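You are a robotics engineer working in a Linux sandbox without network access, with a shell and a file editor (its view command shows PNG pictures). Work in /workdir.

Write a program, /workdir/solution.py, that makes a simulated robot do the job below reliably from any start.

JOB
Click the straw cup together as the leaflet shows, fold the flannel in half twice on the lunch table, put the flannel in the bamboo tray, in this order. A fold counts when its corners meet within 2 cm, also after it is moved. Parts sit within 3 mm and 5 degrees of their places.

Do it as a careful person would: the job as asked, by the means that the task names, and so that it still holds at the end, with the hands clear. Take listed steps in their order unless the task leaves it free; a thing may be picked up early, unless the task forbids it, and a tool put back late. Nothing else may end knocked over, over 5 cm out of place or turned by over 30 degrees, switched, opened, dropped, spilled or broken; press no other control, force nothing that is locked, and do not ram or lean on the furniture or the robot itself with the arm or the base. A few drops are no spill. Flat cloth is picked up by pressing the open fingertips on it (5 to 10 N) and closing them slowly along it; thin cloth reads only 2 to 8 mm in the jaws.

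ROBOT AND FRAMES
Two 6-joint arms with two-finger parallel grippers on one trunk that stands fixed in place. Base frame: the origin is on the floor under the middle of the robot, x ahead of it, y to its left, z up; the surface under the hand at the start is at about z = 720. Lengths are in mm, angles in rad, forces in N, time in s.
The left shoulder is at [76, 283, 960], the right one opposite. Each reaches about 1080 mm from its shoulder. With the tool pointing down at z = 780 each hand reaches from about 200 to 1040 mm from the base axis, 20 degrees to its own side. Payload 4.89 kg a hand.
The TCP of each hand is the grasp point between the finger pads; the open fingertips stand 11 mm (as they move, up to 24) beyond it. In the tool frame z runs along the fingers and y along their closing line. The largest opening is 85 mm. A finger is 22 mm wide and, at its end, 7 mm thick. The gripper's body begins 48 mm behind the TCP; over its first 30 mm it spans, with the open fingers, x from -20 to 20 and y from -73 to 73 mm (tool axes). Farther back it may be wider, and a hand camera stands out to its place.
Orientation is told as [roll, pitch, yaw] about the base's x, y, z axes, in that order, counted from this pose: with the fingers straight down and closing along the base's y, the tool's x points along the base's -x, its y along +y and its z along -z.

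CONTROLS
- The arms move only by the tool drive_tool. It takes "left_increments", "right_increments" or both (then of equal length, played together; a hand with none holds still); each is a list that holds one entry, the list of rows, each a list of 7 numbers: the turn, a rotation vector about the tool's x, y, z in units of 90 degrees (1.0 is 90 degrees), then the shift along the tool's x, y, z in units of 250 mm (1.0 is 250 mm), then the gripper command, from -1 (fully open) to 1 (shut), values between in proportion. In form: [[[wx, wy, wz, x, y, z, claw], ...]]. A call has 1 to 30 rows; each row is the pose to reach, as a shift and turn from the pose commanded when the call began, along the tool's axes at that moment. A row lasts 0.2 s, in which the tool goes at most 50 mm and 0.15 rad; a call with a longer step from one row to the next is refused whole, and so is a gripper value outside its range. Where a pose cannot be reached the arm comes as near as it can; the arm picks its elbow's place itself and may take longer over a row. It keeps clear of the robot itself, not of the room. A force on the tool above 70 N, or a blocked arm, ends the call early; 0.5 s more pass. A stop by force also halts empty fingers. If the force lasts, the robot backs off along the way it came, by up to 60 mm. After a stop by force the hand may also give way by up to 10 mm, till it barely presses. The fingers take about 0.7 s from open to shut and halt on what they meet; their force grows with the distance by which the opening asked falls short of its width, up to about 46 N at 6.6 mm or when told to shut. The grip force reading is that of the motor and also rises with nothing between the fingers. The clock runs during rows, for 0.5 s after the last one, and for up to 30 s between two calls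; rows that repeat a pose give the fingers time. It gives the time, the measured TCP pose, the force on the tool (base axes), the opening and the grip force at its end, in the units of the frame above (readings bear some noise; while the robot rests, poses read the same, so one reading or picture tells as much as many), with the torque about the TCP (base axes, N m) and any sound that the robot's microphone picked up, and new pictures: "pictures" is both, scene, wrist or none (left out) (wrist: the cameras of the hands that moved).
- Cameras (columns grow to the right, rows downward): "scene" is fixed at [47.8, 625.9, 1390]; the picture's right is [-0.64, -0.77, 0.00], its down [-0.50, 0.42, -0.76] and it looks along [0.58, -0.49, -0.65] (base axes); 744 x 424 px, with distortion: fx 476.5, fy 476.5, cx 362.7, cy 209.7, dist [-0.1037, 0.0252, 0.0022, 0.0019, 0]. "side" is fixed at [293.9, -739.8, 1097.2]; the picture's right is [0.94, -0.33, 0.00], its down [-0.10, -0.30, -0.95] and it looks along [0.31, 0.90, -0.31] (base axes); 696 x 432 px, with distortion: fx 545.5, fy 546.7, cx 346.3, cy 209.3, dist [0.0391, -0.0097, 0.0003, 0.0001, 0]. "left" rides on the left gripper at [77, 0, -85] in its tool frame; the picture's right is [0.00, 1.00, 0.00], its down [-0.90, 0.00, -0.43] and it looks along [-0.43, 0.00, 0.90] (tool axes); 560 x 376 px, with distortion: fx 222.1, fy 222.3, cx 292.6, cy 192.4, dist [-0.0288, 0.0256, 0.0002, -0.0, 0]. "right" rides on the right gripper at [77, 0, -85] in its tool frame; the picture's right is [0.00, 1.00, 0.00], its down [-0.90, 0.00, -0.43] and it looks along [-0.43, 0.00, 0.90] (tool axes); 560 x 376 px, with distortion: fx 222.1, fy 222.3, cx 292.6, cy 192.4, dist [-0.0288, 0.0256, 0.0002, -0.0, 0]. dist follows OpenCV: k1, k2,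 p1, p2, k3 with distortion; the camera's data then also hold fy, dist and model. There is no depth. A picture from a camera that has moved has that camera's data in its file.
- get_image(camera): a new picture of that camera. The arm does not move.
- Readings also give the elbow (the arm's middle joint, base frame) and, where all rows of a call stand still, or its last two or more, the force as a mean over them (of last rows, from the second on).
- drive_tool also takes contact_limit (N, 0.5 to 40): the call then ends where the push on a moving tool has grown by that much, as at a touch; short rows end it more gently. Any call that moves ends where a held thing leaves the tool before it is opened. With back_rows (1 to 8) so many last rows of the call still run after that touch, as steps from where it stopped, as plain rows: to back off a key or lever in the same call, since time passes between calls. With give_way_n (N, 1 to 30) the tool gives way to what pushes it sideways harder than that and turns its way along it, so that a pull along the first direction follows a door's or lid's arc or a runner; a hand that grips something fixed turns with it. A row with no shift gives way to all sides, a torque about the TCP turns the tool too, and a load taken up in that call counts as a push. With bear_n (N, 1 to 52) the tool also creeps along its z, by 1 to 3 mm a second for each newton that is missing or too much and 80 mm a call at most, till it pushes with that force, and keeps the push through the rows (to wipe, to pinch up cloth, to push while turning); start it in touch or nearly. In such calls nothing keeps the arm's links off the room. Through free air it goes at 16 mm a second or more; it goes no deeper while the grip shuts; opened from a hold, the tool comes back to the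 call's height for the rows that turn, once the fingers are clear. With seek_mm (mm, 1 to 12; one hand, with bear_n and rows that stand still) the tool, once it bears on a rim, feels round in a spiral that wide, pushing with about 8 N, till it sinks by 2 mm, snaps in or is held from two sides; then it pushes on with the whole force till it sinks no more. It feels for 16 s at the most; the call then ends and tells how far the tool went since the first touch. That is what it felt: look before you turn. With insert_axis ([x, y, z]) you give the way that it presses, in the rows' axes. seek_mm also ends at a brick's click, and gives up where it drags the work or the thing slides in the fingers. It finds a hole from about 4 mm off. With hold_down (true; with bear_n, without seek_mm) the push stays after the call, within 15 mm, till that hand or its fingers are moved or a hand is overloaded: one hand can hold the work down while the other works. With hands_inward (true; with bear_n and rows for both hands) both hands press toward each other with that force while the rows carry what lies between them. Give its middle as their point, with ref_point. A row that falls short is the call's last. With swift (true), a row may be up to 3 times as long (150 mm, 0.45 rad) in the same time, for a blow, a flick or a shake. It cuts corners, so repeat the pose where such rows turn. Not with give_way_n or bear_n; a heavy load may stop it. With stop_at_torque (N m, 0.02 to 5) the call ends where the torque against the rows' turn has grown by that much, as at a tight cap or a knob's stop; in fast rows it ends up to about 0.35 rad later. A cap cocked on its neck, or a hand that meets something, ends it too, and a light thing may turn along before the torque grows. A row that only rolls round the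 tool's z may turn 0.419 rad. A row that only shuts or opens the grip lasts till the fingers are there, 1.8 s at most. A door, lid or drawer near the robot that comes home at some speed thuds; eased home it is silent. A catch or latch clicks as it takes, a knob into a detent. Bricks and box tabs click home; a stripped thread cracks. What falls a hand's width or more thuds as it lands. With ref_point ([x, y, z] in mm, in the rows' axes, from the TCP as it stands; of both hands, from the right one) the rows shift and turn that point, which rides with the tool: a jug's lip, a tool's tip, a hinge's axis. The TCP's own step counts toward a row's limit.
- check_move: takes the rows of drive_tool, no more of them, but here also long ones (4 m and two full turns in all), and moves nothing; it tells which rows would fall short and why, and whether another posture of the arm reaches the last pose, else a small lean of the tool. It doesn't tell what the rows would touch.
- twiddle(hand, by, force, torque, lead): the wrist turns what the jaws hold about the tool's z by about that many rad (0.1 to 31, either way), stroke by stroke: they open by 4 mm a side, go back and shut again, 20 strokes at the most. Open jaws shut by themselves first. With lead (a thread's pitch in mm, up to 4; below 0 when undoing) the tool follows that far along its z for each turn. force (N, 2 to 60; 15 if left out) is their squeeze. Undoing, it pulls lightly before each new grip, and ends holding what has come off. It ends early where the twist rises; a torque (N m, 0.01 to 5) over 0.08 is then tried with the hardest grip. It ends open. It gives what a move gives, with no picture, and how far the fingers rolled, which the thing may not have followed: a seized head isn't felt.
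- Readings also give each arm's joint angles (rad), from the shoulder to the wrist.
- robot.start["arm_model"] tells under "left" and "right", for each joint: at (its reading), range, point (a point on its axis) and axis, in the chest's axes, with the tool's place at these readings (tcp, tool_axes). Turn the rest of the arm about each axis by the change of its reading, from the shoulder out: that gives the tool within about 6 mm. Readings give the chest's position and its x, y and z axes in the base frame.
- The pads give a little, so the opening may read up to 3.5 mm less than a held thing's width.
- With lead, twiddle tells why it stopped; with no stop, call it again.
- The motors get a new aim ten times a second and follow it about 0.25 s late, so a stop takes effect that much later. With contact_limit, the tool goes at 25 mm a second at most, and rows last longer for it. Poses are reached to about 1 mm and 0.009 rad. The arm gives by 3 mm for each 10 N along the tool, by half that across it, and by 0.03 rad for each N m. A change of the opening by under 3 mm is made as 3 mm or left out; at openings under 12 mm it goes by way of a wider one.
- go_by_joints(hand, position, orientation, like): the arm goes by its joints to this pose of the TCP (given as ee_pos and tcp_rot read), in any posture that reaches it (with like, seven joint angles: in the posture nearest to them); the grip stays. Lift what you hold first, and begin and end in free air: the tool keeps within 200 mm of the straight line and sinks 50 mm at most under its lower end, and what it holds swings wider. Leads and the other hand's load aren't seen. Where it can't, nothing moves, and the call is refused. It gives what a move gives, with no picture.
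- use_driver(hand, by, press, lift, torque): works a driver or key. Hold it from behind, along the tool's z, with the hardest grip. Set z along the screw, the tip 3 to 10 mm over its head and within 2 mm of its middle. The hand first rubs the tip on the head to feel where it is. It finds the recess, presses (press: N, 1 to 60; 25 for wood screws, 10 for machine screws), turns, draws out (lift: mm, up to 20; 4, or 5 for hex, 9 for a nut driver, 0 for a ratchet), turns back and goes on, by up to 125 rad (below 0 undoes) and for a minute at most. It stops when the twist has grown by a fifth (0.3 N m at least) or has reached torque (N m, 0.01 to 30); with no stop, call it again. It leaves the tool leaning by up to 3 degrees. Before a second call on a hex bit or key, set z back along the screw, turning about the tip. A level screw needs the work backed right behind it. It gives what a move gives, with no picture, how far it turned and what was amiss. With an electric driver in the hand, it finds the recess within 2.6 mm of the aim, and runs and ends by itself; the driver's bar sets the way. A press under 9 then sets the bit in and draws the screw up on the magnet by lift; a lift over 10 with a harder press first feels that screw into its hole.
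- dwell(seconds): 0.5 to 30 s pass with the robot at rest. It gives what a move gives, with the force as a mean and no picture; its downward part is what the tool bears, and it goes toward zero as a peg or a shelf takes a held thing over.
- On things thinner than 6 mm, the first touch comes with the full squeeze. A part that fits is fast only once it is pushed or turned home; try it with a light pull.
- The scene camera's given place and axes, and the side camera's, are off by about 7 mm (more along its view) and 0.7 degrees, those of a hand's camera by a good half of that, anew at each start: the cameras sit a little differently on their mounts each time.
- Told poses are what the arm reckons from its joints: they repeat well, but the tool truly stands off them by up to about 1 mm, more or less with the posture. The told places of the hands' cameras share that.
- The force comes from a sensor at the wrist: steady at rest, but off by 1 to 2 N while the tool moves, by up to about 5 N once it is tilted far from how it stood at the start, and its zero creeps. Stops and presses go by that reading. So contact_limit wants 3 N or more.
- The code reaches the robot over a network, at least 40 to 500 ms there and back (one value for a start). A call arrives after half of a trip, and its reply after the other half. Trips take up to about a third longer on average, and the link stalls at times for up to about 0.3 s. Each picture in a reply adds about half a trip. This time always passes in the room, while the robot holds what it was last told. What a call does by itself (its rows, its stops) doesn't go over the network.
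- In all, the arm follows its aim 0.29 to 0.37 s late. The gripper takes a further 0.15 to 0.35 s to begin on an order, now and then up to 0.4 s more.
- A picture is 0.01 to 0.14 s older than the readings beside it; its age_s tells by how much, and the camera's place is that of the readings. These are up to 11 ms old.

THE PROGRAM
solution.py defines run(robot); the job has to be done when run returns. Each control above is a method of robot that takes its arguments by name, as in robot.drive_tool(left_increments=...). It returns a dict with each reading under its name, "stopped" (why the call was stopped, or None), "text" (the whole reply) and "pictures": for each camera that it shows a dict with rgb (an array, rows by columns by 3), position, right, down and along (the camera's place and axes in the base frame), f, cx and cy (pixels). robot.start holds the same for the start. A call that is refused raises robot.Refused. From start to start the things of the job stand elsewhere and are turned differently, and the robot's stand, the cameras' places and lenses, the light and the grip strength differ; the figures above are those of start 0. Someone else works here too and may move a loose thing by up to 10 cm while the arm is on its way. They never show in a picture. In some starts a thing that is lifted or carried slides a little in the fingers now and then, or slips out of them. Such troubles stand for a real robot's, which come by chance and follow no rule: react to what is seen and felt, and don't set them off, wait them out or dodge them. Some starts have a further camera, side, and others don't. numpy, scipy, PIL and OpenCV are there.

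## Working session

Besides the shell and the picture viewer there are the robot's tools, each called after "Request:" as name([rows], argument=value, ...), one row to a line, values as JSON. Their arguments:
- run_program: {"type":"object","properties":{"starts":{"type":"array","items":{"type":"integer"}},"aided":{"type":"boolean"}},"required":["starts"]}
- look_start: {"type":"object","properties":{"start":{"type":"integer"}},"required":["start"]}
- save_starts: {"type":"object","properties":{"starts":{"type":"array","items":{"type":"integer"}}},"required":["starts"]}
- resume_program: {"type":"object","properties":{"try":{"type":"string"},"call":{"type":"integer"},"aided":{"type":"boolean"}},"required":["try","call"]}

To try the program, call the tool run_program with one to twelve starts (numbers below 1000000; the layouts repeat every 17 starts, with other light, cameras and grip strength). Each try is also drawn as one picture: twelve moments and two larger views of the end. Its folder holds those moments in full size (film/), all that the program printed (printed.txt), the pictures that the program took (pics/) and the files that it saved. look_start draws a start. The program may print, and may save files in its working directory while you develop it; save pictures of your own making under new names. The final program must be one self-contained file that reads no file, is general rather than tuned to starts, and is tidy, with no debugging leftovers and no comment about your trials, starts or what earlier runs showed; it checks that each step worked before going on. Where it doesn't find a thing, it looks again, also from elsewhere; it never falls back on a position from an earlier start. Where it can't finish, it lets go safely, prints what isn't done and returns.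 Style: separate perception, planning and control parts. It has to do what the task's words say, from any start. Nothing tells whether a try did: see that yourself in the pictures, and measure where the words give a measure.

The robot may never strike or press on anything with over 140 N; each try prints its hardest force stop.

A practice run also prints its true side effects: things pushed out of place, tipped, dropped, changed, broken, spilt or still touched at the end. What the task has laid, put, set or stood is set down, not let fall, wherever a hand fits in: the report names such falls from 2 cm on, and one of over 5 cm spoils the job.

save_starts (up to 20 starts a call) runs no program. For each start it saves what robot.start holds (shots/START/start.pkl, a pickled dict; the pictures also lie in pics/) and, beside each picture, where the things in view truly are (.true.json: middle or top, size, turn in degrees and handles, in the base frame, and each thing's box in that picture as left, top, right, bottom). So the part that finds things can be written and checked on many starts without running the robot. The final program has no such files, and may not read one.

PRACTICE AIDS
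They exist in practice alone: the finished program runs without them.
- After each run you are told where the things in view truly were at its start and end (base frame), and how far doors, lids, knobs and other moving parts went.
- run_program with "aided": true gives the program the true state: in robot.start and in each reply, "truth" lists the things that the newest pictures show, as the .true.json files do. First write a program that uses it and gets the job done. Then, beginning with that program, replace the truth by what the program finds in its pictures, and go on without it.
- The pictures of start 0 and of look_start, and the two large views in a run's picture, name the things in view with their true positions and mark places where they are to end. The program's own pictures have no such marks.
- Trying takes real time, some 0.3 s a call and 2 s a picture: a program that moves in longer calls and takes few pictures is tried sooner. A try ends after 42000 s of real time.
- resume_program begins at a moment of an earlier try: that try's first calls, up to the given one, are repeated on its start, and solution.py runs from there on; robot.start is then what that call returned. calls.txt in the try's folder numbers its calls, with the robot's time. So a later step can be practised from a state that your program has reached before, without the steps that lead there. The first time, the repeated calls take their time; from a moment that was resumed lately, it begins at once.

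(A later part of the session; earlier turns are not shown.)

```bash
cd /workdir && cat src/b_view.py src/c_parts.py src/d_table.py
```

```text
# ---------------------------------------------------------------------------
# Perception: pictures
# ---------------------------------------------------------------------------

class Camera:
    """What has been learnt about a hand camera."""

    def __init__(self):
        self.mount = np.zeros(6)    # shift (mm) and turn (rad) from the told place, in its own axes
        self.gains = None           # colour balance that gives the table a set tone


class View:
    """A hand camera's picture without lens distortion, with the hand's pose at that time."""

    def __init__(self, shot, camera, table_height, tcp, tool_axes, gap):
        self.camera, self.tcp, self.tool_axes, self.gap = camera, tcp, tool_axes, gap
        self.told_eye = np.array(shot['position'], float) - table_height * Z
        u, _, vt = np.linalg.svd(np.column_stack([shot['right'], shot['down'], shot['along']]))
        self.told_axes = u @ vt
        self.focal = np.array([shot['f'], shot.get('fy', shot['f'])], float)
        self.centre = np.array([shot['cx'], shot['cy']], float)
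        raw = np.asarray(shot['rgb'])[..., :3].astype(np.float32)
        self.size = np.array(raw.shape[1::-1])
        matrix = np.array([[self.focal[0], 0, self.centre[0]], [0, self.focal[1], self.centre[1]], [0, 0, 1]])
        maps = cv2.initUndistortRectifyMap(matrix, np.array(shot.get('dist', np.zeros(5)), float), None,
                                           matrix, tuple(int(n) for n in self.size), cv2.CV_32FC1)
        raw = cv2.remap(raw, *maps, cv2.INTER_CUBIC, borderMode=cv2.BORDER_REPLICATE).clip(0, 255)
        inside = np.all([(m >= 1) & (m <= n - 2) for m, n in zip(maps, self.size)], 0)
        self.clear = inside & ~self._hand_mask()
        if camera.gains is None:
            camera.gains = table_balance(raw[self.clear])
        self.burnt = raw.max(2) > 250
        self.rgb = raw * camera.gains
        self.rgb /= np.percentile(self.rgb[self.clear].max(1), 75)
        hsv = cv2.cvtColor(cv2.GaussianBlur(self.rgb, (0, 0), .6), cv2.COLOR_RGB2HSV)
        self.hue, self.saturation, self.value = cv2.split(hsv)
        self._masks = {}

    def pose(self, mount=None):
        mount = self.camera.mount if mount is None else mount
        return (self.told_eye + self.told_axes @ mount[:3],
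                self.told_axes @ Rotation.from_rotvec(mount[3:]).as_matrix())

    @property
    def eye(self):
        return self.pose()[0]

    def project(self, points, mount=None):
        eye, axes = self.pose(mount)
        local = (np.asarray(points, float) - eye) @ axes
        return local[..., :2] / np.maximum(local[..., 2:], 1) * self.focal + self.centre

    def on_level(self, pixels, z):
        """Where the rays of these pixels meet the level z."""
        eye, axes = self.pose()
        flat = (np.asarray(pixels, float) - self.centre) / self.focal
        rays = np.concatenate([flat, np.ones_like(flat[..., :1])], -1) @ axes.T
        return eye + rays * (z - eye[2]) / np.minimum(rays[..., 2:], -1e-3)

    def sample(self, image, pixels):
        return map_coordinates(image.astype(np.float32, copy=False), [pixels[..., 1], pixels[..., 0]], order=1)

    def _hand_mask(self):
        mask = np.zeros(self.size[::-1], np.uint8)
        for corners in box_corners(hand_boxes(self.gap)[2:]):
            pixels = self.project(self.tcp + corners @ self.tool_axes.T)
            cv2.fillConvexPoly(mask, cv2.convexHull(pixels.clip(-3000, 3000).astype(np.int32)), 1)
        return cv2.dilate(mask, np.ones((9, 9), np.uint8)) > 0

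    def behind_hand(self, points, margin=1.5):
        """Which points the fingers hide."""
        start = (points - self.tcp) @ self.tool_axes
        way = (self.eye - self.tcp) @ self.tool_axes - start
        way = np.where(np.abs(way) < 1e-6, 1e-6, way)
        boxes = hand_boxes(self.gap)[2:, :, None]
        a, b = (boxes[:, 0] - margin - start) / way, (boxes[:, 1] + margin - start) / way
        enter, leave = np.minimum(a, b).max(2), np.maximum(a, b).min(2)
        return ((enter < leave) & (leave > 0) & (enter < 1)).any(0)

    def mask(self, kind):
        """The pixels in a part's colour."""
        if kind.name not in self._masks:
            found = np.any([((self.hue - low) % 360 <= high - low) & (self.saturation >= pale) & (self.saturation <= full)
                            for low, high, pale, full in kind.colours], 0)
            self._masks[kind.name] = (found & (self.value > .1)).astype(np.float32)
        return self._masks[kind.name]


def table_balance(pixels):
    """Channel gains from a picture that mostly shows the light wooden table."""
    brightness = pixels.sum(1)
    light = pixels[brightness > np.percentile(brightness, 45)]
    unburnt = light[light.max(1) < 250]
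    tone = np.median(unburnt if len(unburnt) > 2000 else light, 0)
    return (np.array([1, .87, .64]) / tone).astype(np.float32)


# ---------------------------------------------------------------------------
# Perception: the round parts
# ---------------------------------------------------------------------------

Outline = namedtuple('Outline', 'points pixels normals outer')


def meets_solid(kind, points, ways):
    """Which rays, given in the part's own frame, pass through its walls."""
    scale = 5
    solid = np.zeros((int(kind.height * scale) + 8, int(kind.radius * scale) + 8), np.uint8)
    cv2.fillPoly(solid, [np.round(np.array(kind.section) * scale + [0, 3]).astype(np.int32)], 1)
    solid = cv2.erode(solid, np.ones((5, 5), np.uint8))
    steps = np.arange(1, np.hypot(kind.height, 2 * kind.radius), 1.2)
    along = points[:, None] + ways[:, None] * steps[:, None]
    row = np.clip(along[..., 2] * scale + 3.5, 0, solid.shape[0] - 1).astype(int)
    column = np.clip(np.hypot(along[..., 0], along[..., 1]) * scale + .5, 0, solid.shape[1] - 1).astype(int)
    return solid[row, column].any(1)


def outline(body, view, lowest=0.0):
    """The edges that a body shows in a view; outer marks those against the background."""
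    axes = frame_on(body.axis)
    eye = (view.eye - body.foot) @ axes
    section = np.array(body.kind.section, float)
    sides = np.roll(section, -1, 0) - section
    faces = unit(sides[:, ::-1] * [1, -1])
    pieces = []
    for i, (r, h) in enumerate(section):
        if r > 0:
            t = np.linspace(0, 2 * np.pi, max(20, int(2.5 * r)), endpoint=False)
            out = np.column_stack([np.cos(t), np.sin(t), 0 * t])
            points = r * out + h * Z
            before, after = (f[0] * out + f[1] * Z for f in (faces[i - 1], faces[i]))
            a, b = (((eye - points) * n).sum(1) > 0 for n in (before, after))
            keep = (a != b) | (a & b & (i in body.kind.creases))
            pieces.append((points[keep], np.cross(Z, out)[keep], (before + after)[keep]))
        if abs(faces[i, 0]) > .1 and r > 0:
            grazing = (r - faces[i, 1] * (eye[2] - h) / faces[i, 0]) / max(np.hypot(*eye[:2]), 1e-6)
            for sign in (1, -1) if abs(grazing) < 1 else ():
                out = towards(heading(eye) + sign * np.degrees(np.arccos(grazing)))
                count = int(np.ceil(np.linalg.norm(sides[i]) / 2.5))
                way = sides[i, 0] * out + sides[i, 1] * Z
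                points = r * out + h * Z + np.outer((np.arange(count) + .5) / count, way)
                normal = faces[i, 0] * out + faces[i, 1] * Z
                pieces.append((points, np.tile(unit(way), (count, 1)), np.tile(normal, (count, 1))))
    points, tangents, normals = (np.vstack(p) for p in zip(*pieces))
    rays = unit(eye - points)
    keep = (points[:, 2] >= lowest) & ~meets_solid(body.kind, points, rays)
    outer = ~meets_solid(body.kind, points, -rays)
    points, tangents, normals = body.foot + points @ axes.T, tangents @ axes.T, normals @ axes.T
    pixels = view.project(points)
    across = unit(view.project(points + .1 * tangents) - pixels)[:, ::-1] * [1, -1]
    across *= np.sign((across * (view.project(points + .1 * normals) - pixels)).sum(1) + 1e-12)[:, None]
    keep &= (pixels > 12).all(1) & (pixels < view.size - 12).all(1) & ~view.behind_hand(points)
    return Outline(points[keep], pixels[keep], across[keep], outer[keep])


def find_edges(body, view, reach, lowest):
    """For the body's outline: the model points, the edges found near them, their normals, weights.

    A wide reach looks for the border of the part's colour, a narrow one for the sharpest step.
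    """
    kind, line = body.kind, outline(body, view, lowest)
    mask = view.mask(kind)
    offsets = np.arange(-reach - 1, reach + 1.01, .25 if reach < 3 else .5)
    across = line.pixels[:, None] + line.normals[:, None] * offsets[:, None]
    if reach >= 3 and not kind.contrast:
        profile = view.sample(cv2.GaussianBlur(mask, (0, 0), 1), across)
        step = (profile[:, :-4] - profile[:, 4:]) * line.outer[:, None]
        enough = .25
    else:
        along = line.normals[:, None, ::-1] * [.8, -.8]
        profile = np.stack([sum(view.sample(view.rgb[..., c], across + k * along) for k in (-1, 0, 1)) / 3
                            for c in range(3)], -1)
        change, offsets, enough = profile[:, :-6] - profile[:, 6:], offsets[1:-1], .07
        if kind.contrast:
            step = change @ kind.contrast
        else:
            inside = np.maximum(*(view.sample(mask, line.pixels - k * line.normals) for k in (1.5, 3)))
            outside = view.sample(mask, line.pixels + 3.5 * line.normals)
            step = np.linalg.norm(change, axis=-1) * (~line.outer | (inside > .3) & (outside < .7))[:, None]
    offsets = offsets[2:-2]
    best = np.argmax(step * np.exp(-.5 * (offsets / reach) ** 2), 1).clip(1, len(offsets) - 2)
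    rows = np.arange(len(best))
    for _ in range(4):      # climb to the top of that peak
        best = (best + np.argmax([step[rows, best + k] for k in (-1, 0, 1)], 0) - 1).clip(1, len(offsets) - 2)
    left, top, right = (step[rows, best + k] for k in (-1, 0, 1))
    good = (top > enough) & (top >= left) & (top >= right)
    shift = offsets[best] + (offsets[1] - offsets[0]) * (left - right) / (2 * (left - 2 * top + right) - 1e-9)
    found = line.pixels + line.normals * shift[:, None]
    return line.points[good], found[good], line.normals[good], np.minimum(top[good] / (4 * enough), 1)


@dataclass
class Guess:
    """A body with the doubt about it: shifts (mm) and turns (degrees) about a pivot, along given axes."""
    body: Body
    shift: tuple
    turn: tuple = (0, 0, 0)
    axes: np.ndarray = None
    pivot: float = None
    lowest: float = None

    def __post_init__(self):
        kind = self.body.kind
        self.axes = np.eye(3) if self.axes is None else self.axes
        self.pivot = kind.height / 2 if self.pivot is None else self.pivot
        self.lowest = self.body.lowest_seen if self.lowest is None else self.lowest
        self.doubt = np.r_[self.shift, np.radians(self.turn)]
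        self.free = self.doubt > 0

    def varied(self, values):
        change = np.zeros(6)
        change[self.free] = values * self.doubt[self.free]
        axis = Rotation.from_rotvec(self.axes @ change[3:]).apply(self.body.axis)
        pivot = self.body.point(self.pivot) + self.axes @ change[:3]
        return Body(self.body.kind, pivot - axis * self.pivot, axis)


def moved_along(points, old, new):
    """Points on a body after it has moved from one place to another."""
    swing = Rotation.from_rotvec(np.cross(old.axis, new.axis)).as_matrix()
    return new.foot + (points - old.foot) @ swing.T


def fit(guesses, views, reaches=(8, 4, 2, 1.2), calibrate=False):
    """Move the guessed bodies onto their edges; with calibrate, the camera's mount is found too."""
    camera = views[0].camera
    mount_doubt = np.r_[2.5, 2.5, 6, [.005] * 3]
    ends = np.cumsum([0] + [g.free.sum() for g in guesses])
    values = np.r_[np.zeros(ends[-1]), camera.mount / mount_doubt if calibrate else []]

    def bodies(v):
        return [g.varied(v[a:b]) for g, a, b in zip(guesses, ends, ends[1:])]

    for reach in reaches:
        before = bodies(values)
        edges = [[find_edges(b, view, reach, g.lowest) for view in views] for b, g in zip(before, guesses)]
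        spread = max(.35, reach / 4)

        def errors(v):
            mount = v[ends[-1]:] * mount_doubt if calibrate else None
            out = [v]
            for old, new, found in zip(before, bodies(v), edges):
                for view, (points, pixels, normals, weights) in zip(views, found):
                    off = ((view.project(moved_along(points, old, new), mount) - pixels) * normals).sum(1) / spread
                    out.append(.5 * weights * np.sign(off) * np.sqrt(np.log1p(off ** 2)))
            return np.concatenate(out)

        values = least_squares(errors, values, method='lm', diff_step=None, max_nfev=12 * (len(values) + 1),
                               xtol=1e-3, ftol=1e-3).x
        if calibrate:
            camera.mount = values[ends[-1]:] * mount_doubt
    return bodies(values)


def agreement(body, views, lowest=None):
    """Near 1 where the part's colour fills the body's outline and stops there; a pale part must show sharp edges."""
    kind = body.kind
    lowest = body.lowest_seen if lowest is None else lowest
    points = body.coloured_surface(max(2.5, kind.radius / 6), lowest)
    total = weight = 0.0
    for view in views:
        pixels, mask = view.project(points), view.mask(kind)
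        others = np.max([view.mask(k) for k in (HOLDER,) + PARTS if k is not kind and k is not LINER], 0)
        in_sight = (pixels > 3).all(1) & (pixels < view.size - 3).all(1) & ~view.behind_hand(points)
        seen = in_sight & (view.sample(others, pixels) < .5)
        line = outline(body, view, lowest)
        if seen.mean() > .2 and line.outer.sum() > 5:
            around = line.pixels[line.outer] + 3.5 * line.normals[line.outer]
            score = view.sample(mask, pixels[seen]).mean() - view.sample(mask, around).mean()
            if kind.contrast:
                on_edges, found, normals, weights = find_edges(body, view, 1.2, lowest)
                close = np.abs(((view.project(on_edges) - found) * normals).sum(1)) < 1.2
                score = min(2 * score, (np.minimum(2 * weights, 1) * close).sum() / len(line.points))
            total, weight = total + seen.mean() * score, weight + seen.mean()
    return total / max(weight, .4 * len(views))


def colour_fill(body, views):
    """A quick measure of how well the part's colour marks a body's place."""
    points = body.coloured_surface(max(4, body.kind.radius / 3), body.lowest_seen)
    around = points + (points - body.middle) * [.7, .7, 0]
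    return sum(view.sample(view.mask(body.kind), view.project(points)).mean()
               - .5 * view.sample(view.mask(body.kind), view.project(around)).mean() for view in views)


def colour_patches(kind, view):
    """The middles of the largest patches in a part's colour."""
    mask = cv2.morphologyEx((view.mask(kind) * view.clear).astype(np.uint8), cv2.MORPH_CLOSE, np.ones((3, 3)))
    _, _, stats, centres = cv2.connectedComponentsWithStats(mask)
    areas = stats[1:, cv2.CC_STAT_AREA]
    return [centres[i + 1] for i in np.argsort(-areas)[:6] if areas[i] >= 12]


def standing_at(kind, view, pixel, level):
    heights = {(kind.hidden + kind.height) / 2, (kind.coloured + kind.height) / 2}
    return [Body(kind, view.on_level(pixel, level + height) - height * Z, Z) for height in heights]


def lying_at(kind, view, pixel, level):
    if kind in (HOLDER, BAND, LID):
        return []
    middle = view.on_level(pixel, level + kind.radius)
    return [Body(kind, middle - axis * kind.height / 2, axis) for axis in map(towards, range(0, 360, 15))]


def best_fit(guesses, views, count):
    """The agreement and the body for the best of the most promising guesses."""
    ranked = sorted(guesses, key=lambda guess: -colour_fill(guess.body, views))
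    bodies = [(fit([guess], views)[0], guess.lowest) for guess in ranked[:count]]
    return max([(agreement(body, views, lowest), body) for body, lowest in bodies] + [(0.0, None)], key=lambda pair: pair[0])


def search(kind, views, allowed, last_seen=None):
    """The place, among those allowed, at which the loose part best explains all views; or None."""
    bodies = [body for view in views for pixel in colour_patches(kind, view) for place in (standing_at, lying_at)
              for body in place(kind, view, pixel, BOARD_THICKNESS / 2) if allowed(body.middle)]
    bodies += [last_seen] if last_seen else []
    score, best = best_fit([Guess(b, (15, 15, 4), (6, 6, 0)) for b in bodies if not b.lying], views, 3)
    lying_score, lying = best_fit([Guess(b, (15, 15, 4), (8, 8, 20)) for b in bodies if b.lying], views, 3)
    if lying_score > .25:
        both_ways = [Body(kind, lying.middle + sign * lying.axis * (shift - kind.height / 2), sign * lying.axis)
                     for sign in (1, -1) for shift in (-.1 * kind.height, 0, .1 * kind.height)]
        lying_score, lying = best_fit([Guess(b, (15, 15, 4), (8, 8, 10)) for b in both_ways], views, 6)
    if lying_score > score + .03:
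        score, best = lying_score, lying
    return best if score > .4 else None


def search_seated(kind, views, allowed):
    """Like search, for a part that is in its seat in the cup."""
    guesses = [Guess(body, (15, 15, 0)) for view in views for pixel in colour_patches(kind, view)
               for body in standing_at(kind, view, pixel, kind.seat) if allowed(body.middle)]
    score, best = best_fit(guesses, views, 4)
    return best if score > .4 else None


def settled(body, level=None):
    """A guess that takes a nearly upright part to stand on the table or the board; the straw may lean in its stand."""
    if level is None and body.tilt < 5:
        level = min((0.0, BOARD_THICKNESS), key=lambda z: abs(z - body.foot[2]))
    if level is None or body.lying:
        return Guess(body, (10, 10, 3), (8, 8, 8))
    lean = 2 * (body.kind is STRAW)
    return Guess(Body(body.kind, at(body.point(body.kind.height * .7), level), Z), (10, 10, 0), (lean, lean, 0))


def fit_in_hand(held, view):
    """Where the fingers really hold a part; both are given in the tool frame."""
    kind, body = held.kind, held.carried(view.tcp, view.tool_axes)
    held_at = {'axes': view.tool_axes, 'pivot': kind.grip_at + 5, 'lowest': 0}
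    if kind is STRAW:
        body, = fit([Guess(body, (1, .7, 2), (1.5, 1, 0), **held_at)], [view])
        tip = replace(body, kind=replace(STRAW, section=((0, 0), (4, 0), (4, 12), (0, 12))))
        tip, = fit([Guess(tip, (0, 0, 0), (1, 4, 0), **held_at)], [view], (10, 4, 2, 1.2))
        body = replace(tip, kind=STRAW)
    else:
        body, = fit([Guess(body, (1.5, .2, 2), (.3, 2.5, 0), **held_at)], [view], (4, 2, 1.2))
    return body.seen_from(view.tcp, view.tool_axes)


def handle_points(holder, angle):
    """Points along both handles, for handles that point at this angle."""
    loop = np.array([(38, 20), (48, 22), (58, 28), (65, 38), (66, 50), (63, 62), (56, 68), (48, 64), (42, 54), (38, 44)])
    return np.vstack([holder.foot + np.outer(loop[:, 0], sign * towards(angle)) + np.outer(loop[:, 1], Z)
                      for sign in (1, -1)])


def handle_heading(holder, views):
    angles = np.arange(-90, 90, 1.5)
    points = np.array([handle_points(holder, a) for a in angles])
    scores = sum(view.sample(cv2.GaussianBlur(view.mask(HOLDER), (0, 0), 2), view.project(points)).sum(1)
                 for view in views)
    return float(angles[np.argmax(scores)])


# ---------------------------------------------------------------------------
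# Perception: table, board, tray and flannel
# ---------------------------------------------------------------------------

Rectangle = namedtuple('Rectangle', 'centre heading corners')
Tip = namedtuple('Tip', 'place inward fault')


def seen_from_above(view, image, centre, size, step, angle=0):
    """The image laid out on the level of centre (rows along angle), where it is valid, and the places."""
    rows, columns = (np.arange(-s / 2, s / 2 + step / 2, step) for s in size)
    places = centre + rows[:, None, None] * towards(angle) + columns[None, :, None] * towards(angle + 90)
    pixels = view.project(places).astype(np.float32)
    laid_out = cv2.remap(image.astype(np.float32), pixels, None, cv2.INTER_LINEAR)
    valid = cv2.remap(view.clear.astype(np.float32), pixels, None, cv2.INTER_LINEAR) > .99
    return laid_out, valid, places


def find_table_edge(view):
    """x of the table's near edge, where the dark floor meets the light top; or None."""
    light, valid, places = seen_from_above(view, view.value, at((400, view.eye[1]), 0), (500, 700), 1)
    rows = np.flatnonzero(valid.mean(1) > .5)
    if len(rows) < 120:
        return None
    profile = np.array([np.percentile(light[r][valid[r]], 65) for r in rows])
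    rise = np.convolve(profile, np.r_[np.ones(50), np.full(6, 9), np.full(6, -9), -np.ones(50)] / 104, 'valid')
    return float(places[rows[np.argmax(rise) + 56], 0, 0]) if rise.max() > .15 else None


def find_rectangle(views, sides, near, spread):
    """The rectangle with these sides whose edges show best within spread of a place; or None."""
    step, best, best_score = 2.5, None, .42
    half = np.round(np.array(sides) / 2 / step).astype(int)
    size = [2 * spread + 1.2 * max(sides)] * 2
    for angle in np.arange(0, 90 if sides[0] == sides[1] else 180, 2.5):
        strength, seen = np.zeros(2, object), 0
        for view in views:
            tone, valid, places = seen_from_above(view, np.log(view.rgb.mean(2) + .05), near, size, step, angle)
            valid = cv2.erode(valid.astype(np.float32), np.ones((5, 5)))
            slopes = [np.abs(cv2.Sobel(tone, cv2.CV_32F, k, 1 - k)) / 8 for k in (0, 1)]
            for k in (0, 1):
                strength[k] = strength[k] + np.clip((slopes[k] - slopes[1 - k]) / .05, 0, 1) * valid
            seen = seen + valid
        scores = []
        for k in (0, 1):
            box = (int(1.7 * half[1 - k]) | 1, 3)[::1 - 2 * k]
            line = cv2.blur(strength[k], box) / np.maximum(cv2.blur(seen, box), .35)
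            scores += [np.roll(line, s * half[k], k) for s in (1, -1)]
        score = np.sqrt(np.clip(scores, 0, 1)).mean(0) ** 2 * (np.linalg.norm(places - near, axis=-1) < spread)
        if score.max() > best_score:
            centre = places.reshape(-1, 3)[np.argmax(score)]
            corners = [centre + a * sides[0] / 2 * towards(angle) + b * sides[1] / 2 * towards(angle + 90)
                       for a, b in ((1, 1), (-1, 1), (-1, -1), (1, -1))]
            best, best_score = Rectangle(centre, float(angle), np.array(corners)), score.max()
    return best


class Patch:
    """The flannel's outline as seen from above."""

    def __init__(self, border, whole):
        self.border, self.whole = border, whole
        flat = border[:, :2].astype(np.float32)
        moments = cv2.moments(flat)
        self.area = moments['m00']
        self.centre = np.array([moments['m10'] / self.area, moments['m01'] / self.area, 0])
        self.heading = wrap(cv2.minAreaRect(flat)[2], 90)

    def corners(self):
        """Near left, near right, far right and far left corner, from lines through its four sides."""
        tips = [self.border[np.argmax(self.border @ towards(self.heading + a))] for a in (135, -135, -45, 45)]
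        lines = []
        for a, b in zip(tips, np.roll(tips, -1, 0)):
            length, way = distance(a, b), unit(b - a)
            along, off = (self.border - a) @ way, (self.border - a) @ np.cross(Z, way)
            on_side = (along > .08 * length) & (along < .92 * length) & (np.abs(off) < 35)
            if on_side.sum() < 10:
                return np.array(tips)
            dx, dy, x, y = cv2.fitLine(self.border[on_side, :2].astype(np.float32), cv2.DIST_L1, 0, .01, .01).ravel()
            lines.append((dy, -dx, dx * y - dy * x))
        crossings = np.cross(np.roll(lines, 1, 0), lines)
        return crossings / (crossings[:, 2:] + 1e-12) * [1, 1, 0]

    def sides(self):
        """Lengths of the near, right, far and left side."""
        corners = self.corners()
        return np.linalg.norm(np.roll(corners, -1, 0) - corners, axis=1)

    def raggedness(self):
        """How far the outline strays from its four straight sides."""
        corners = self.corners()
        polygon = corners[:, :2].astype(np.float32)
        strays = [abs(cv2.pointPolygonTest(polygon, (float(x), float(y)), True)) for x, y, _ in self.border[::4]]
        return max(max(strays), max(np.linalg.norm(self.border - c, axis=1).min() for c in corners))

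    def tips(self, arm_length=40):
        """Pointed places of the outline; a true corner has little fault: straight arms, nearly square."""
        count = len(self.border)
        k = int(arm_length * count / np.linalg.norm(np.diff(self.border, axis=0), axis=1).sum())
        before, after = (unit(np.roll(self.border, shift, 0) - self.border) for shift in (k, -k))
        inward = unit(before + after)
        opening = np.degrees(np.arccos((before * after).sum(1).clip(-1, 1)))
        polygon, found = self.border[:, :2].astype(np.float32), []
        for i in np.argsort(opening)[:(opening < 135).sum()]:
            probe = self.border[i] + 8 * inward[i]
            if (cv2.pointPolygonTest(polygon, (float(probe[0]), float(probe[1])), False) > 0
                    and all(distance(self.border[i], t.place) > 45 for t in found)):
                bend = sum(np.std((self.border[(i + sign * np.arange(k)) % count] - self.border[i])
                                  @ np.cross(Z, way[i])) for sign, way in ((-1, before), (1, after)))
                found.append(Tip(self.border[i], inward[i], 8 * bend + max(0, abs(opening[i] - 82) - 15)))
        return found

    def hem_length(self, a, b):
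        """The shorter way round the outline's hull between two places."""
        hull = cv2.convexHull(self.border[:, :2].astype(np.float32))[:, 0]
        walked = np.r_[0, np.cumsum(np.linalg.norm(np.roll(hull, -1, 0) - hull, axis=1))]
        start, end = (walked[np.argmin(np.linalg.norm(hull - p[:2], axis=1))] for p in (a, b))
        return abs(wrap(end - start, walked[-1]))

    def corner_pairs(self, side):
        """Pairs of tips, those first that may be the two ends of one hem and lie toward a side."""
        def doubt(pair):
            surplus = self.hem_length(pair[0].place, pair[1].place) - CLOTH_SIDE
            return max(2 * surplus, -.25 * surplus) + sum(t.fault - .1 * t.place @ side for t in pair)

        return sorted((pair for pair in combinations(self.tips(), 2)
                       if distance(pair[0].place, pair[1].place) > 90), key=doubt)


def find_flannel(view, table_edge, level=3.0):
    """The largest patch in the flannel's colour on the table; or None."""
    smooth = cv2.GaussianBlur(view.rgb, (0, 0), .7)
    yellow = (1 - smooth[..., 2] / np.maximum(smooth[..., 1], .02)) * ((view.hue > 15) & (view.hue < 68))
    laid_out, valid, places = seen_from_above(view, yellow * (view.value > .25),
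                                              at((table_edge + 225, view.eye[1]), level), (490, 1100), 1)
    core = cv2.erode(((laid_out > .44) & valid).astype(np.uint8), np.ones((15, 15))) > 0
    if core.sum() < 2500:
        return None
    threshold = (np.median(laid_out[core]) + np.median(laid_out[valid & (laid_out < .4) & (laid_out > .05)])) / 2
    mask = cv2.morphologyEx(((laid_out > threshold) & valid).astype(np.uint8), cv2.MORPH_OPEN,
                            cv2.getStructuringElement(cv2.MORPH_ELLIPSE, (7, 7)))
    borders = cv2.findContours(mask, cv2.RETR_EXTERNAL, cv2.CHAIN_APPROX_NONE)[0]
    columns, rows = max(borders, key=cv2.contourArea)[:, 0].T
    at_limit = cv2.erode(valid.astype(np.uint8), np.ones((7, 7)))[rows, columns] == 0
    return Patch(places[rows, columns] * [1, 1, 0], whole=at_limit.sum() < 10)
```

```bash
cd /workdir && cat src/e_plan.py src/f_clothplan.py
```

```text
# ---------------------------------------------------------------------------
# Planning: where things are, and how the hand gets at them
# ---------------------------------------------------------------------------

Way = namedtuple('Way', 'place axes opening', defaults=(None, None, None))


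class Scene:
    """What is known of the table."""

    def __init__(self):
        self.edge = None        # x of the table's near edge
        self.board = None
        self.stand = None       # foot of the straw's stand
        self.handles = 0.0      # heading of the holder's handles
        self.bodies = {}        # by kind, wherever they were last seen
        self.in_cup = []        # kinds that have been fitted

    def may_hold_a_part(self, place):
        left_end = self.board.corners[:, 1].max() + 230 if self.board else 300
        return self.edge < place[0] < self.edge + 445 and -850 < place[1] < left_end

    def inset(self, points):
        """How far these points lie inside the board's outline."""
        local = (np.atleast_2d(points) - self.board.centre) @ turn(Z, self.board.heading)
        return (np.array(BOARD_SIDES) / 2 - np.abs(local[:, :2])).min(1)

    def level(self, points):
        """Height of the table or the board under these points."""
        return BOARD_THICKNESS * (self.inset(points) > -3)

    def sure_level(self, body):
        """Height of what a part stands on, or None near the board's edge."""
        inset = self.inset(body.middle)[0]
        return BOARD_THICKNESS if inset > 18 else 0.0 if inset < -18 - body.kind.radius else None

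    def move_board(self, board):
        if self.stand is not None:
            spin = turn(Z, wrap(board.heading - self.board.heading, 180))
            self.stand = at(board.centre + spin @ (self.stand - self.board.centre), 0)
        self.board = board

    def place_cup(self, place):
        for kind in [HOLDER] + self.in_cup:
            self.bodies[kind] = Body(kind, at(place, kind.seat), Z)

    def board_edge(self):
        corners = self.board.corners
        return np.vstack([np.linspace(a, b, 70) for a, b in zip(corners, np.roll(corners, -1, 0))])

    def obstacles(self, *without):
        points = [body.surface() for kind, body in self.bodies.items() if kind not in without]
        if HOLDER in self.bodies and HOLDER not in without:
            points += [handle_points(self.bodies[HOLDER], self.handles + a) for a in (-7, 0, 7)]
        if self.stand is not None:
            points.append([self.stand + 10 * towards(a) + STAND_TOP * Z for a in range(0, 360, 30)])
        return np.vstack(points)

    @property
    def cup(self):
        return self.bodies[HOLDER].foot

    @property
    def cup_face(self):
        """The part by which the cup is best known from above."""
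        return next((kind for kind in (LID, LINER) if kind in self.in_cup), HOLDER)

    @property
    def cup_top(self):
        return max([HANDLE_TOP] + [kind.seat + kind.height for kind in self.in_cup])

    @property
    def free_spot(self):
        """A place beside the board that is free once the holder has left it."""
        return np.array([self.edge + 210, self.board.corners[:, 1].max() + 100, 0])

    @property
    def cloth_line(self):
        """y of the middle of the free strip between the board and the tray."""
        return self.board.corners[:, 1].max() + 185


def attitude(axes, azimuth):
    """Tool axes as a lean (rotation vector) and a yaw within half a turn of the azimuth."""
    lean = unit(np.cross(-Z, axes[:, 2])) * np.radians(angle_between(-Z, axes[:, 2]))
    upright = Rotation.from_rotvec(-lean).as_matrix() @ axes
    return lean, azimuth + wrap(heading(-upright[:, 0]) - azimuth)


def nearest_yaw(closing_line, wanted):
    """The yaw nearest to the wanted one at which the fingers close along a line."""
    return wanted + wrap(heading(closing_line) - 90 - wanted, 180)


def overreach(way, base):
    """How much too far from the arm's base a pose lies."""
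    wrist = way.place - WRIST_LENGTH * way.axes[:, 2] - at(base, SHOULDER_LEVEL)
    return max(0.0, np.hypot(*wrist[:2]) - np.sqrt(max(WRIST_REACH ** 2 - wrist[2] ** 2, 0)))


def within_reach(way, base):
    return way._replace(place=way.place + overreach(way, base) * unit(base - at(way.place, 0)))


def camera_above(place, height, yaw):
    return Way(at(place, height) - pointing_down(yaw) @ CAMERA_PLACE, pointing_down(yaw), WIDE_OPEN)


def camera_on(place, height, base):
    """The pose that shows a place clear of the fingers, from as nearly above as the arm reaches."""
    eye = at(base + unit(at(place, 0) - base) * min(distance(place, base), 750), height)
    ray = at(place, 0) - eye
    axes = turn(np.cross(-Z, ray), angle_between(-Z, ray)) @ leaned(pointing_down(0), X, 8)
    return Way(eye - axes @ CAMERA_PLACE, axes, WIDE_OPEN)


def clearance(scene, obstacles, place, axes, gap):
    """Room around the hand; room above the table or the board counts fourfold."""
    boxes = hand_boxes(gap)
    local = (obstacles - place) @ axes
    local = local[((local > boxes[:, 0].min(0) - 15) & (local < boxes[:, 1].max(0) + 15)).all(1)]
    outside = np.maximum(boxes[:, None, 0] - local, local - boxes[:, None, 1])
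    around = np.linalg.norm(outside.clip(0), axis=2) + outside.max(2).clip(max=0)
    corners = place + box_corners(boxes).reshape(-1, 3) @ axes.T
    return min(around.min(initial=15), 4 * (corners[:, 2] - scene.level(corners)).min())


def passing_height(obstacles, start, end, below, radius=55):
    """Lowest level for the TCP between two places, for a hand or load that reaches so far below it."""
    way = at(end, 0) - at(start, 0)
    offsets = (obstacles - start) * [1, 1, 0]
    off = np.linalg.norm(offsets - np.outer((offsets @ way / max(way @ way, 1)).clip(0, 1), way), axis=1)
    needed = obstacles[:, 2] + np.select([off < radius + 10, off < 125], [below + 12, -35], -1e3)
    return max(needed.max(), below + 22)


def grasps_from_the_top(body):
    kind = body.kind
    swing = turn(np.cross(Z, body.axis), body.tilt)
    place = body.point(kind.grip_at + finger_reach(kind.grip_width) + (2 if kind is BAND and body.tilt > 5 else 0))
    return [Way(place, swing @ pointing_down(yaw), kind.opening) for yaw in range(-180, 180, 5)]


def by_the_handle(place, yaw):
    """The pose for the handle that points along the yaw, with the holder's foot at a place under the camera."""
    lift = HOLDER.grip_at + finger_reach(HOLDER.grip_width)
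    return Way(place + HANDLE_MIDDLE * towards(yaw) + lift * Z, pointing_down(yaw))


def grasps_from_the_side(scene, body):
    """Across a lying part, with the wrist leaned toward its top end."""
    kind = body.kind
    spot, top_end = body.point(kind.grip_at + 10), heading(body.axis)
    grasps = []
    for lean, flip, skew, play in product((22, 32), (180, 0), (0, -10, 10), (18, 11)):
        axes = leaned(pointing_down(top_end + flip + skew), towards(top_end + skew), lean)
        lowest = scene.level(spot)[0] + 2 + 11 * np.sin(np.radians(lean))
        depth = min(10, spot[2] - lowest) / np.cos(np.radians(lean))
        grasps.append(Way(spot + axes[:, 2] * (depth - finger_reach(kind.grip_width)), axes, kind.grip_width + play))
    return grasps


def grasps_across(scene, body):
    """Straight down on a lying part, only to move it."""
    kind = body.kind
    width = 8 if kind is STRAW else kind.grip_width
    spots = [body.point(share * kind.height) for share in ((.2, .35, .5, .65) if kind is STRAW else (.5,))]
    return [Way(at(spot, max(scene.level(spot)[0] + 2, spot[2] - 10) + finger_reach(width)),
                pointing_down(heading(body.axis) + flip), width + play)
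            for spot, flip, play in product(spots, (180, 0), (18, 11))]


def plan_grasp(scene, body, base, wanted_yaw):
    """The grasp with most room for the hand, on the way in too, that lies nearest to the wanted yaw."""
    kind, azimuth = body.kind, heading(body.foot - base)
    obstacles = scene.obstacles(kind)
    if body.surface()[:, 2].min() < BOARD_THICKNESS / 2:
        obstacles = np.vstack([obstacles, scene.board_edge()])
    obstacles = obstacles[np.linalg.norm(obstacles - body.middle, axis=1) < 280]

    def room(grasp):
        return min(clearance(scene, obstacles, grasp.place - grasp.axes[:, 2] * back, grasp.axes, gap)
                   for back, gap in [(0, min(kind.grip_width, grasp.opening - 11))]
                   + [(back, grasp.opening) for back in (0, 25, 50, 100)])

    def merit(grasp):
        askew = abs(grasp.axes[:, 1] @ body.axis)
        return (min(room(grasp), 5 if body.lying else 12) - 15 * askew - .3 * overreach(grasp, base)
                - .004 * abs(attitude(grasp.axes, azimuth)[1] - wanted_yaw))

    def best(grasps):
        return max((g for g in grasps if abs(attitude(g.axes, azimuth)[1] - azimuth) < 160), key=merit)

    if kind is HOLDER:
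        return best(by_the_handle(body.foot, scene.handles + flip)._replace(opening=kind.opening) for flip in (0, 180))
    if not body.lying:
        return best(grasps_from_the_top(body))
    direct, across = best(grasps_from_the_side(scene, body)), best(grasps_across(scene, body))
    return across if room(direct) < min(1, room(across) - 2) else direct


def fitting_attitudes(scene, held, base):
    """Tool axes that hold the part upright over the cup, the best first."""
    cup, kind = scene.cup, held.kind
    azimuth, obstacles = heading(cup - base), scene.obstacles(kind)
    axis = pointing_down(0) @ held.axis
    upright = turn(np.cross(axis, Z), angle_between(axis, Z)) @ pointing_down(0)

    def merit(axes):
        place = at(cup, kind.seat) - axes @ held.foot
        room = min(clearance(scene, obstacles, place, axes, gap) for gap in (kind.grip_width, kind.opening))
        wrist_inward = -axes[:, 2] @ towards(azimuth + 180)
        return min(room, 12) - 6 * abs(wrist_inward) - .02 * abs(attitude(axes, azimuth)[1] - azimuth)

    options = [turn(Z, yaw) @ upright for yaw in range(0, 360, 15)]
    return sorted((a for a in options if abs(attitude(a, azimuth)[1] - azimuth) < 150), key=merit, reverse=True)


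def assembly_spot(scene):
    """A free place near the table's edge, to the right of the board, where the cup is out of the way."""
    obstacles = scene.obstacles(HOLDER)
    right_end = scene.board.corners[:, 1].min()
    spots = [np.array([scene.edge + ahead, right_end - aside, 0]) for ahead in (100, 85) for aside in (60, 90, 120, 30)]
    return max(spots, key=lambda spot: min(np.linalg.norm((obstacles - spot)[:, :2], axis=1).min(), 105))


# ---------------------------------------------------------------------------
# Planning: the flannel
# ---------------------------------------------------------------------------

def fingertips_at(place, axes, gap, side=None):
    """The pose that puts the middle of the fingertips, or the pad of the finger on one side, at a place."""
    if side is not None:
        place = place - axes[:, 1] * np.sign(axes[:, 1] @ side) * gap / 2
    return Way(place - axes[:, 2] * finger_reach(gap), axes)


@dataclass
class Pinch:
    """Open fingers for the cloth: the inner one at a spot, the outer one toward the cloth's edge.

    The inner finger goes a share of the way as they close. With half, they gather a pleat;
    with none, it pins the cloth while the outer one slides under the edge and turns it up.
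    """
    spot: np.ndarray
    outward: np.ndarray
    yaw: float
    opening: float
    thickness: float    # by how much the inner finger is likely to stand higher
    share: float = 0.0
    lean: float = 30.0  # the most that the wrist leans

    def leaning(self, place, lean, gap):
        """The hand with the inner fingertip at a place and the wrist leaned outward."""
        return fingertips_at(place, leaned(pointing_down(self.yaw), self.outward, lean), gap, -self.outward)

    def pose(self, inner, outer, gap):
        """The hand with its fingertips at these heights, as far as a moderate lean allows."""
        lean = np.degrees(np.arcsin(np.clip((inner - outer) / (gap + 7), -1, 1))).clip(-self.lean, self.lean)
        return self.leaning(at(self.spot + self.share * (self.opening - gap) * self.outward, inner), lean, gap)

    def closing(self, inner, outer):
        """Rows that shut the fingers, which lag by a row, with their tips kept at these heights."""
        asked = [self.opening] * 2 + list(np.arange(self.opening - 7, 13, -7)) + [0, 0]
        actual = [self.opening] + asked[:-2] + [12]
        return [self.pose(inner + .03 * i, outer + .03 * i, gap)._replace(opening=order)
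                for i, (order, gap) in enumerate(zip(asked, actual))]

    def opening_up(self, place, lean, gap, opening):
        """Rows that open the fingers with the inner one kept at a place."""
        asked = list(np.linspace(gap + 4, opening, 5)) + [opening] * 2
        return [self.leaning(place + .05 * i * Z, lean, actual)._replace(opening=order)
                for i, (order, actual) in enumerate(zip(asked, [gap] + asked))]


def corner_pinch(tips, centre, side, base):
    """Along the diagonal of the right (side -1) or left (1) one of two corners.

    Of the two ways to hold the hand, it takes the one that leaves the corner untwisted when the cloth is laid.
    """
    tip = tips[side > 0]
    inward = unit(tip.inward + unit(centre - tip.place))
    hem_is_far = np.cross(tips[1].place - tips[0].place, centre - tips[0].place)[2] > 0
    yaw = heading(inward) + 90 * side * (1 if hem_is_far else -1)
    if abs(wrap(yaw - heading(tip.place - base))) > 155:
        yaw += 180
    return Pinch(tip.place + CORNER_FLAP * inward, -inward, yaw, CORNER_FLAP + 22, thickness=5)


def laying_ways(scene, y, side):
    """One hand's way to lower the hanging cloth past the table's edge and draw it flat onto the top.

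    side is 1 for the left hand and -1 for the right one.
    """
    course = ((-20, 330, 90, 0), (-20, 210, 90, 0), (75, 180, 80, 0), (195, 100, 65, 0),
              (280, 65, 50, 0), (340, 58, 45, 0), (328, 34, 45, 8))
    return [Way(np.array([scene.edge + ahead, y - side * slack, z]), pointing_down(-side * yaw))
            for ahead, z, yaw, slack in course]


def middle_pinches(corners):
    """For the left and the right hand: pleats at the ends of the line that halves the flat cloth."""
    near_left, near_right, far_right, far_left = corners
    leftward = unit(near_left - near_right)
    ahead = turn(Z, FIRST_FOLD_SKEW) @ np.cross(leftward, Z)
    return [Pinch(near + FIRST_FOLD_LINE * unit(far - near) - side * 38 * leftward - 38 * ahead,
                  ahead, nearest_yaw(ahead, -90 * side), 76, thickness=0, share=.5, lean=0)
            for near, far, side in ((near_left, far_left, 1), (near_right, far_right, -1))]


def first_fold_ways(scene, offset, axes):
    """One hand's way to let the hanging halves touch the table and draw them flat, fold first."""
    course = ((40, 145, 0), (45, 122, 0), (100, 94, 7), (150, 65, 21), (195, 33, 35), (220, 30, 35))
    return [fingertips_at(np.array([scene.edge + ahead, scene.cloth_line, z]) + offset, leaned(axes, X, lean), 0)
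            for ahead, z, lean in course]


def second_fold(corners):
    """The pinch at the strip's right end, the way over to its left end, and the way out of the cloth."""
    near_left, near_right, _, _ = corners
    leftward = unit(near_left - near_right)
    inset = 50 * np.cross(leftward, Z)
    pinch = Pinch(near_right + FLAP * leftward + inset, -leftward, nearest_yaw(leftward, 0), 62, thickness=8, lean=7)
    end = near_left - (FLAP - SECOND_FOLD_OVERSHOOT) * leftward + inset
    over = [pinch.leaning(at(pinch.spot + (end - pinch.spot) * (1 - np.cos(np.pi * t)) / 2,
                             30 - 8 * t + 53 * np.sin(np.pi * t)), 7 - 67 * min(1, 1.3 * t), 10)
            for t in np.linspace(0, 1, 9)[1:]]
    out = [pinch.leaning(at(end + away * leftward, z), -60, 75) for away, z in ((29, 32), (73, 52), (73, 122))]
    return pinch, over, pinch.opening_up(at(end, 22), -60, 10, 75) + out


def corner_scoop(patch, open_corner):
    """The scoop along the packet's diagonal at the corner where the flannel's four corners meet."""
    corner = min(patch.corners(), key=lambda c: distance(c, open_corner))
    outward = towards(heading(corner - patch.centre) + wrap(patch.heading + 45 - heading(corner - patch.centre), 90))
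    return Pinch(corner - 74 * outward, outward, nearest_yaw(outward, 0), WIDE_OPEN - 1, thickness=18)


def lies_in(patch, tray):
    return np.abs((patch.border - tray.centre) @ turn(Z, tray.heading))[:, :2].max() < TRAY_SIDE / 2 + 3


def drag_to_tray(scoop, z, packet_centre, tray):
    """The way that draws the packet, corner first, along a diagonal into the tray; the way out; the corner's place."""
    start, facing = at(scoop.spot, 0), heading(scoop.outward)
    course = heading(tray.centre - packet_centre)
    arrival = course + wrap(tray.heading + 45 - course, 90)
    end = at(tray.centre, 0) + turn(Z, arrival - facing) @ (start - packet_centre)
    lead = distance(start, end) / 2.5
    knots = np.array([start, start + lead * towards((course + facing) / 2), end - lead * towards(arrival), end])
    drag = []
    for t in np.linspace(0, 1, 11)[1:]:
        place = np.array([(1 - t) ** 3, 3 * (1 - t) ** 2 * t, 3 * (1 - t) * t ** 2, t ** 3]) @ knots
        spin = wrap(arrival - facing) * min(1, 1.25 * t)
        turned = replace(scoop, outward=towards(facing + spin), yaw=scoop.yaw + spin)
        drag.append(turned.leaning(at(place, z + (35 if t < .85 else 25)), CARRYING_LEAN, 16))
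    drag.append(turned.leaning(at(end, z + 9), CARRYING_LEAN, 16))
    out = turned.opening_up(at(end, z + 9), CARRYING_LEAN, 12, 70) + [turned.leaning(at(end, z + 60), CARRYING_LEAN, 70)]
    return drag, out, end + 74 * towards(arrival)
```

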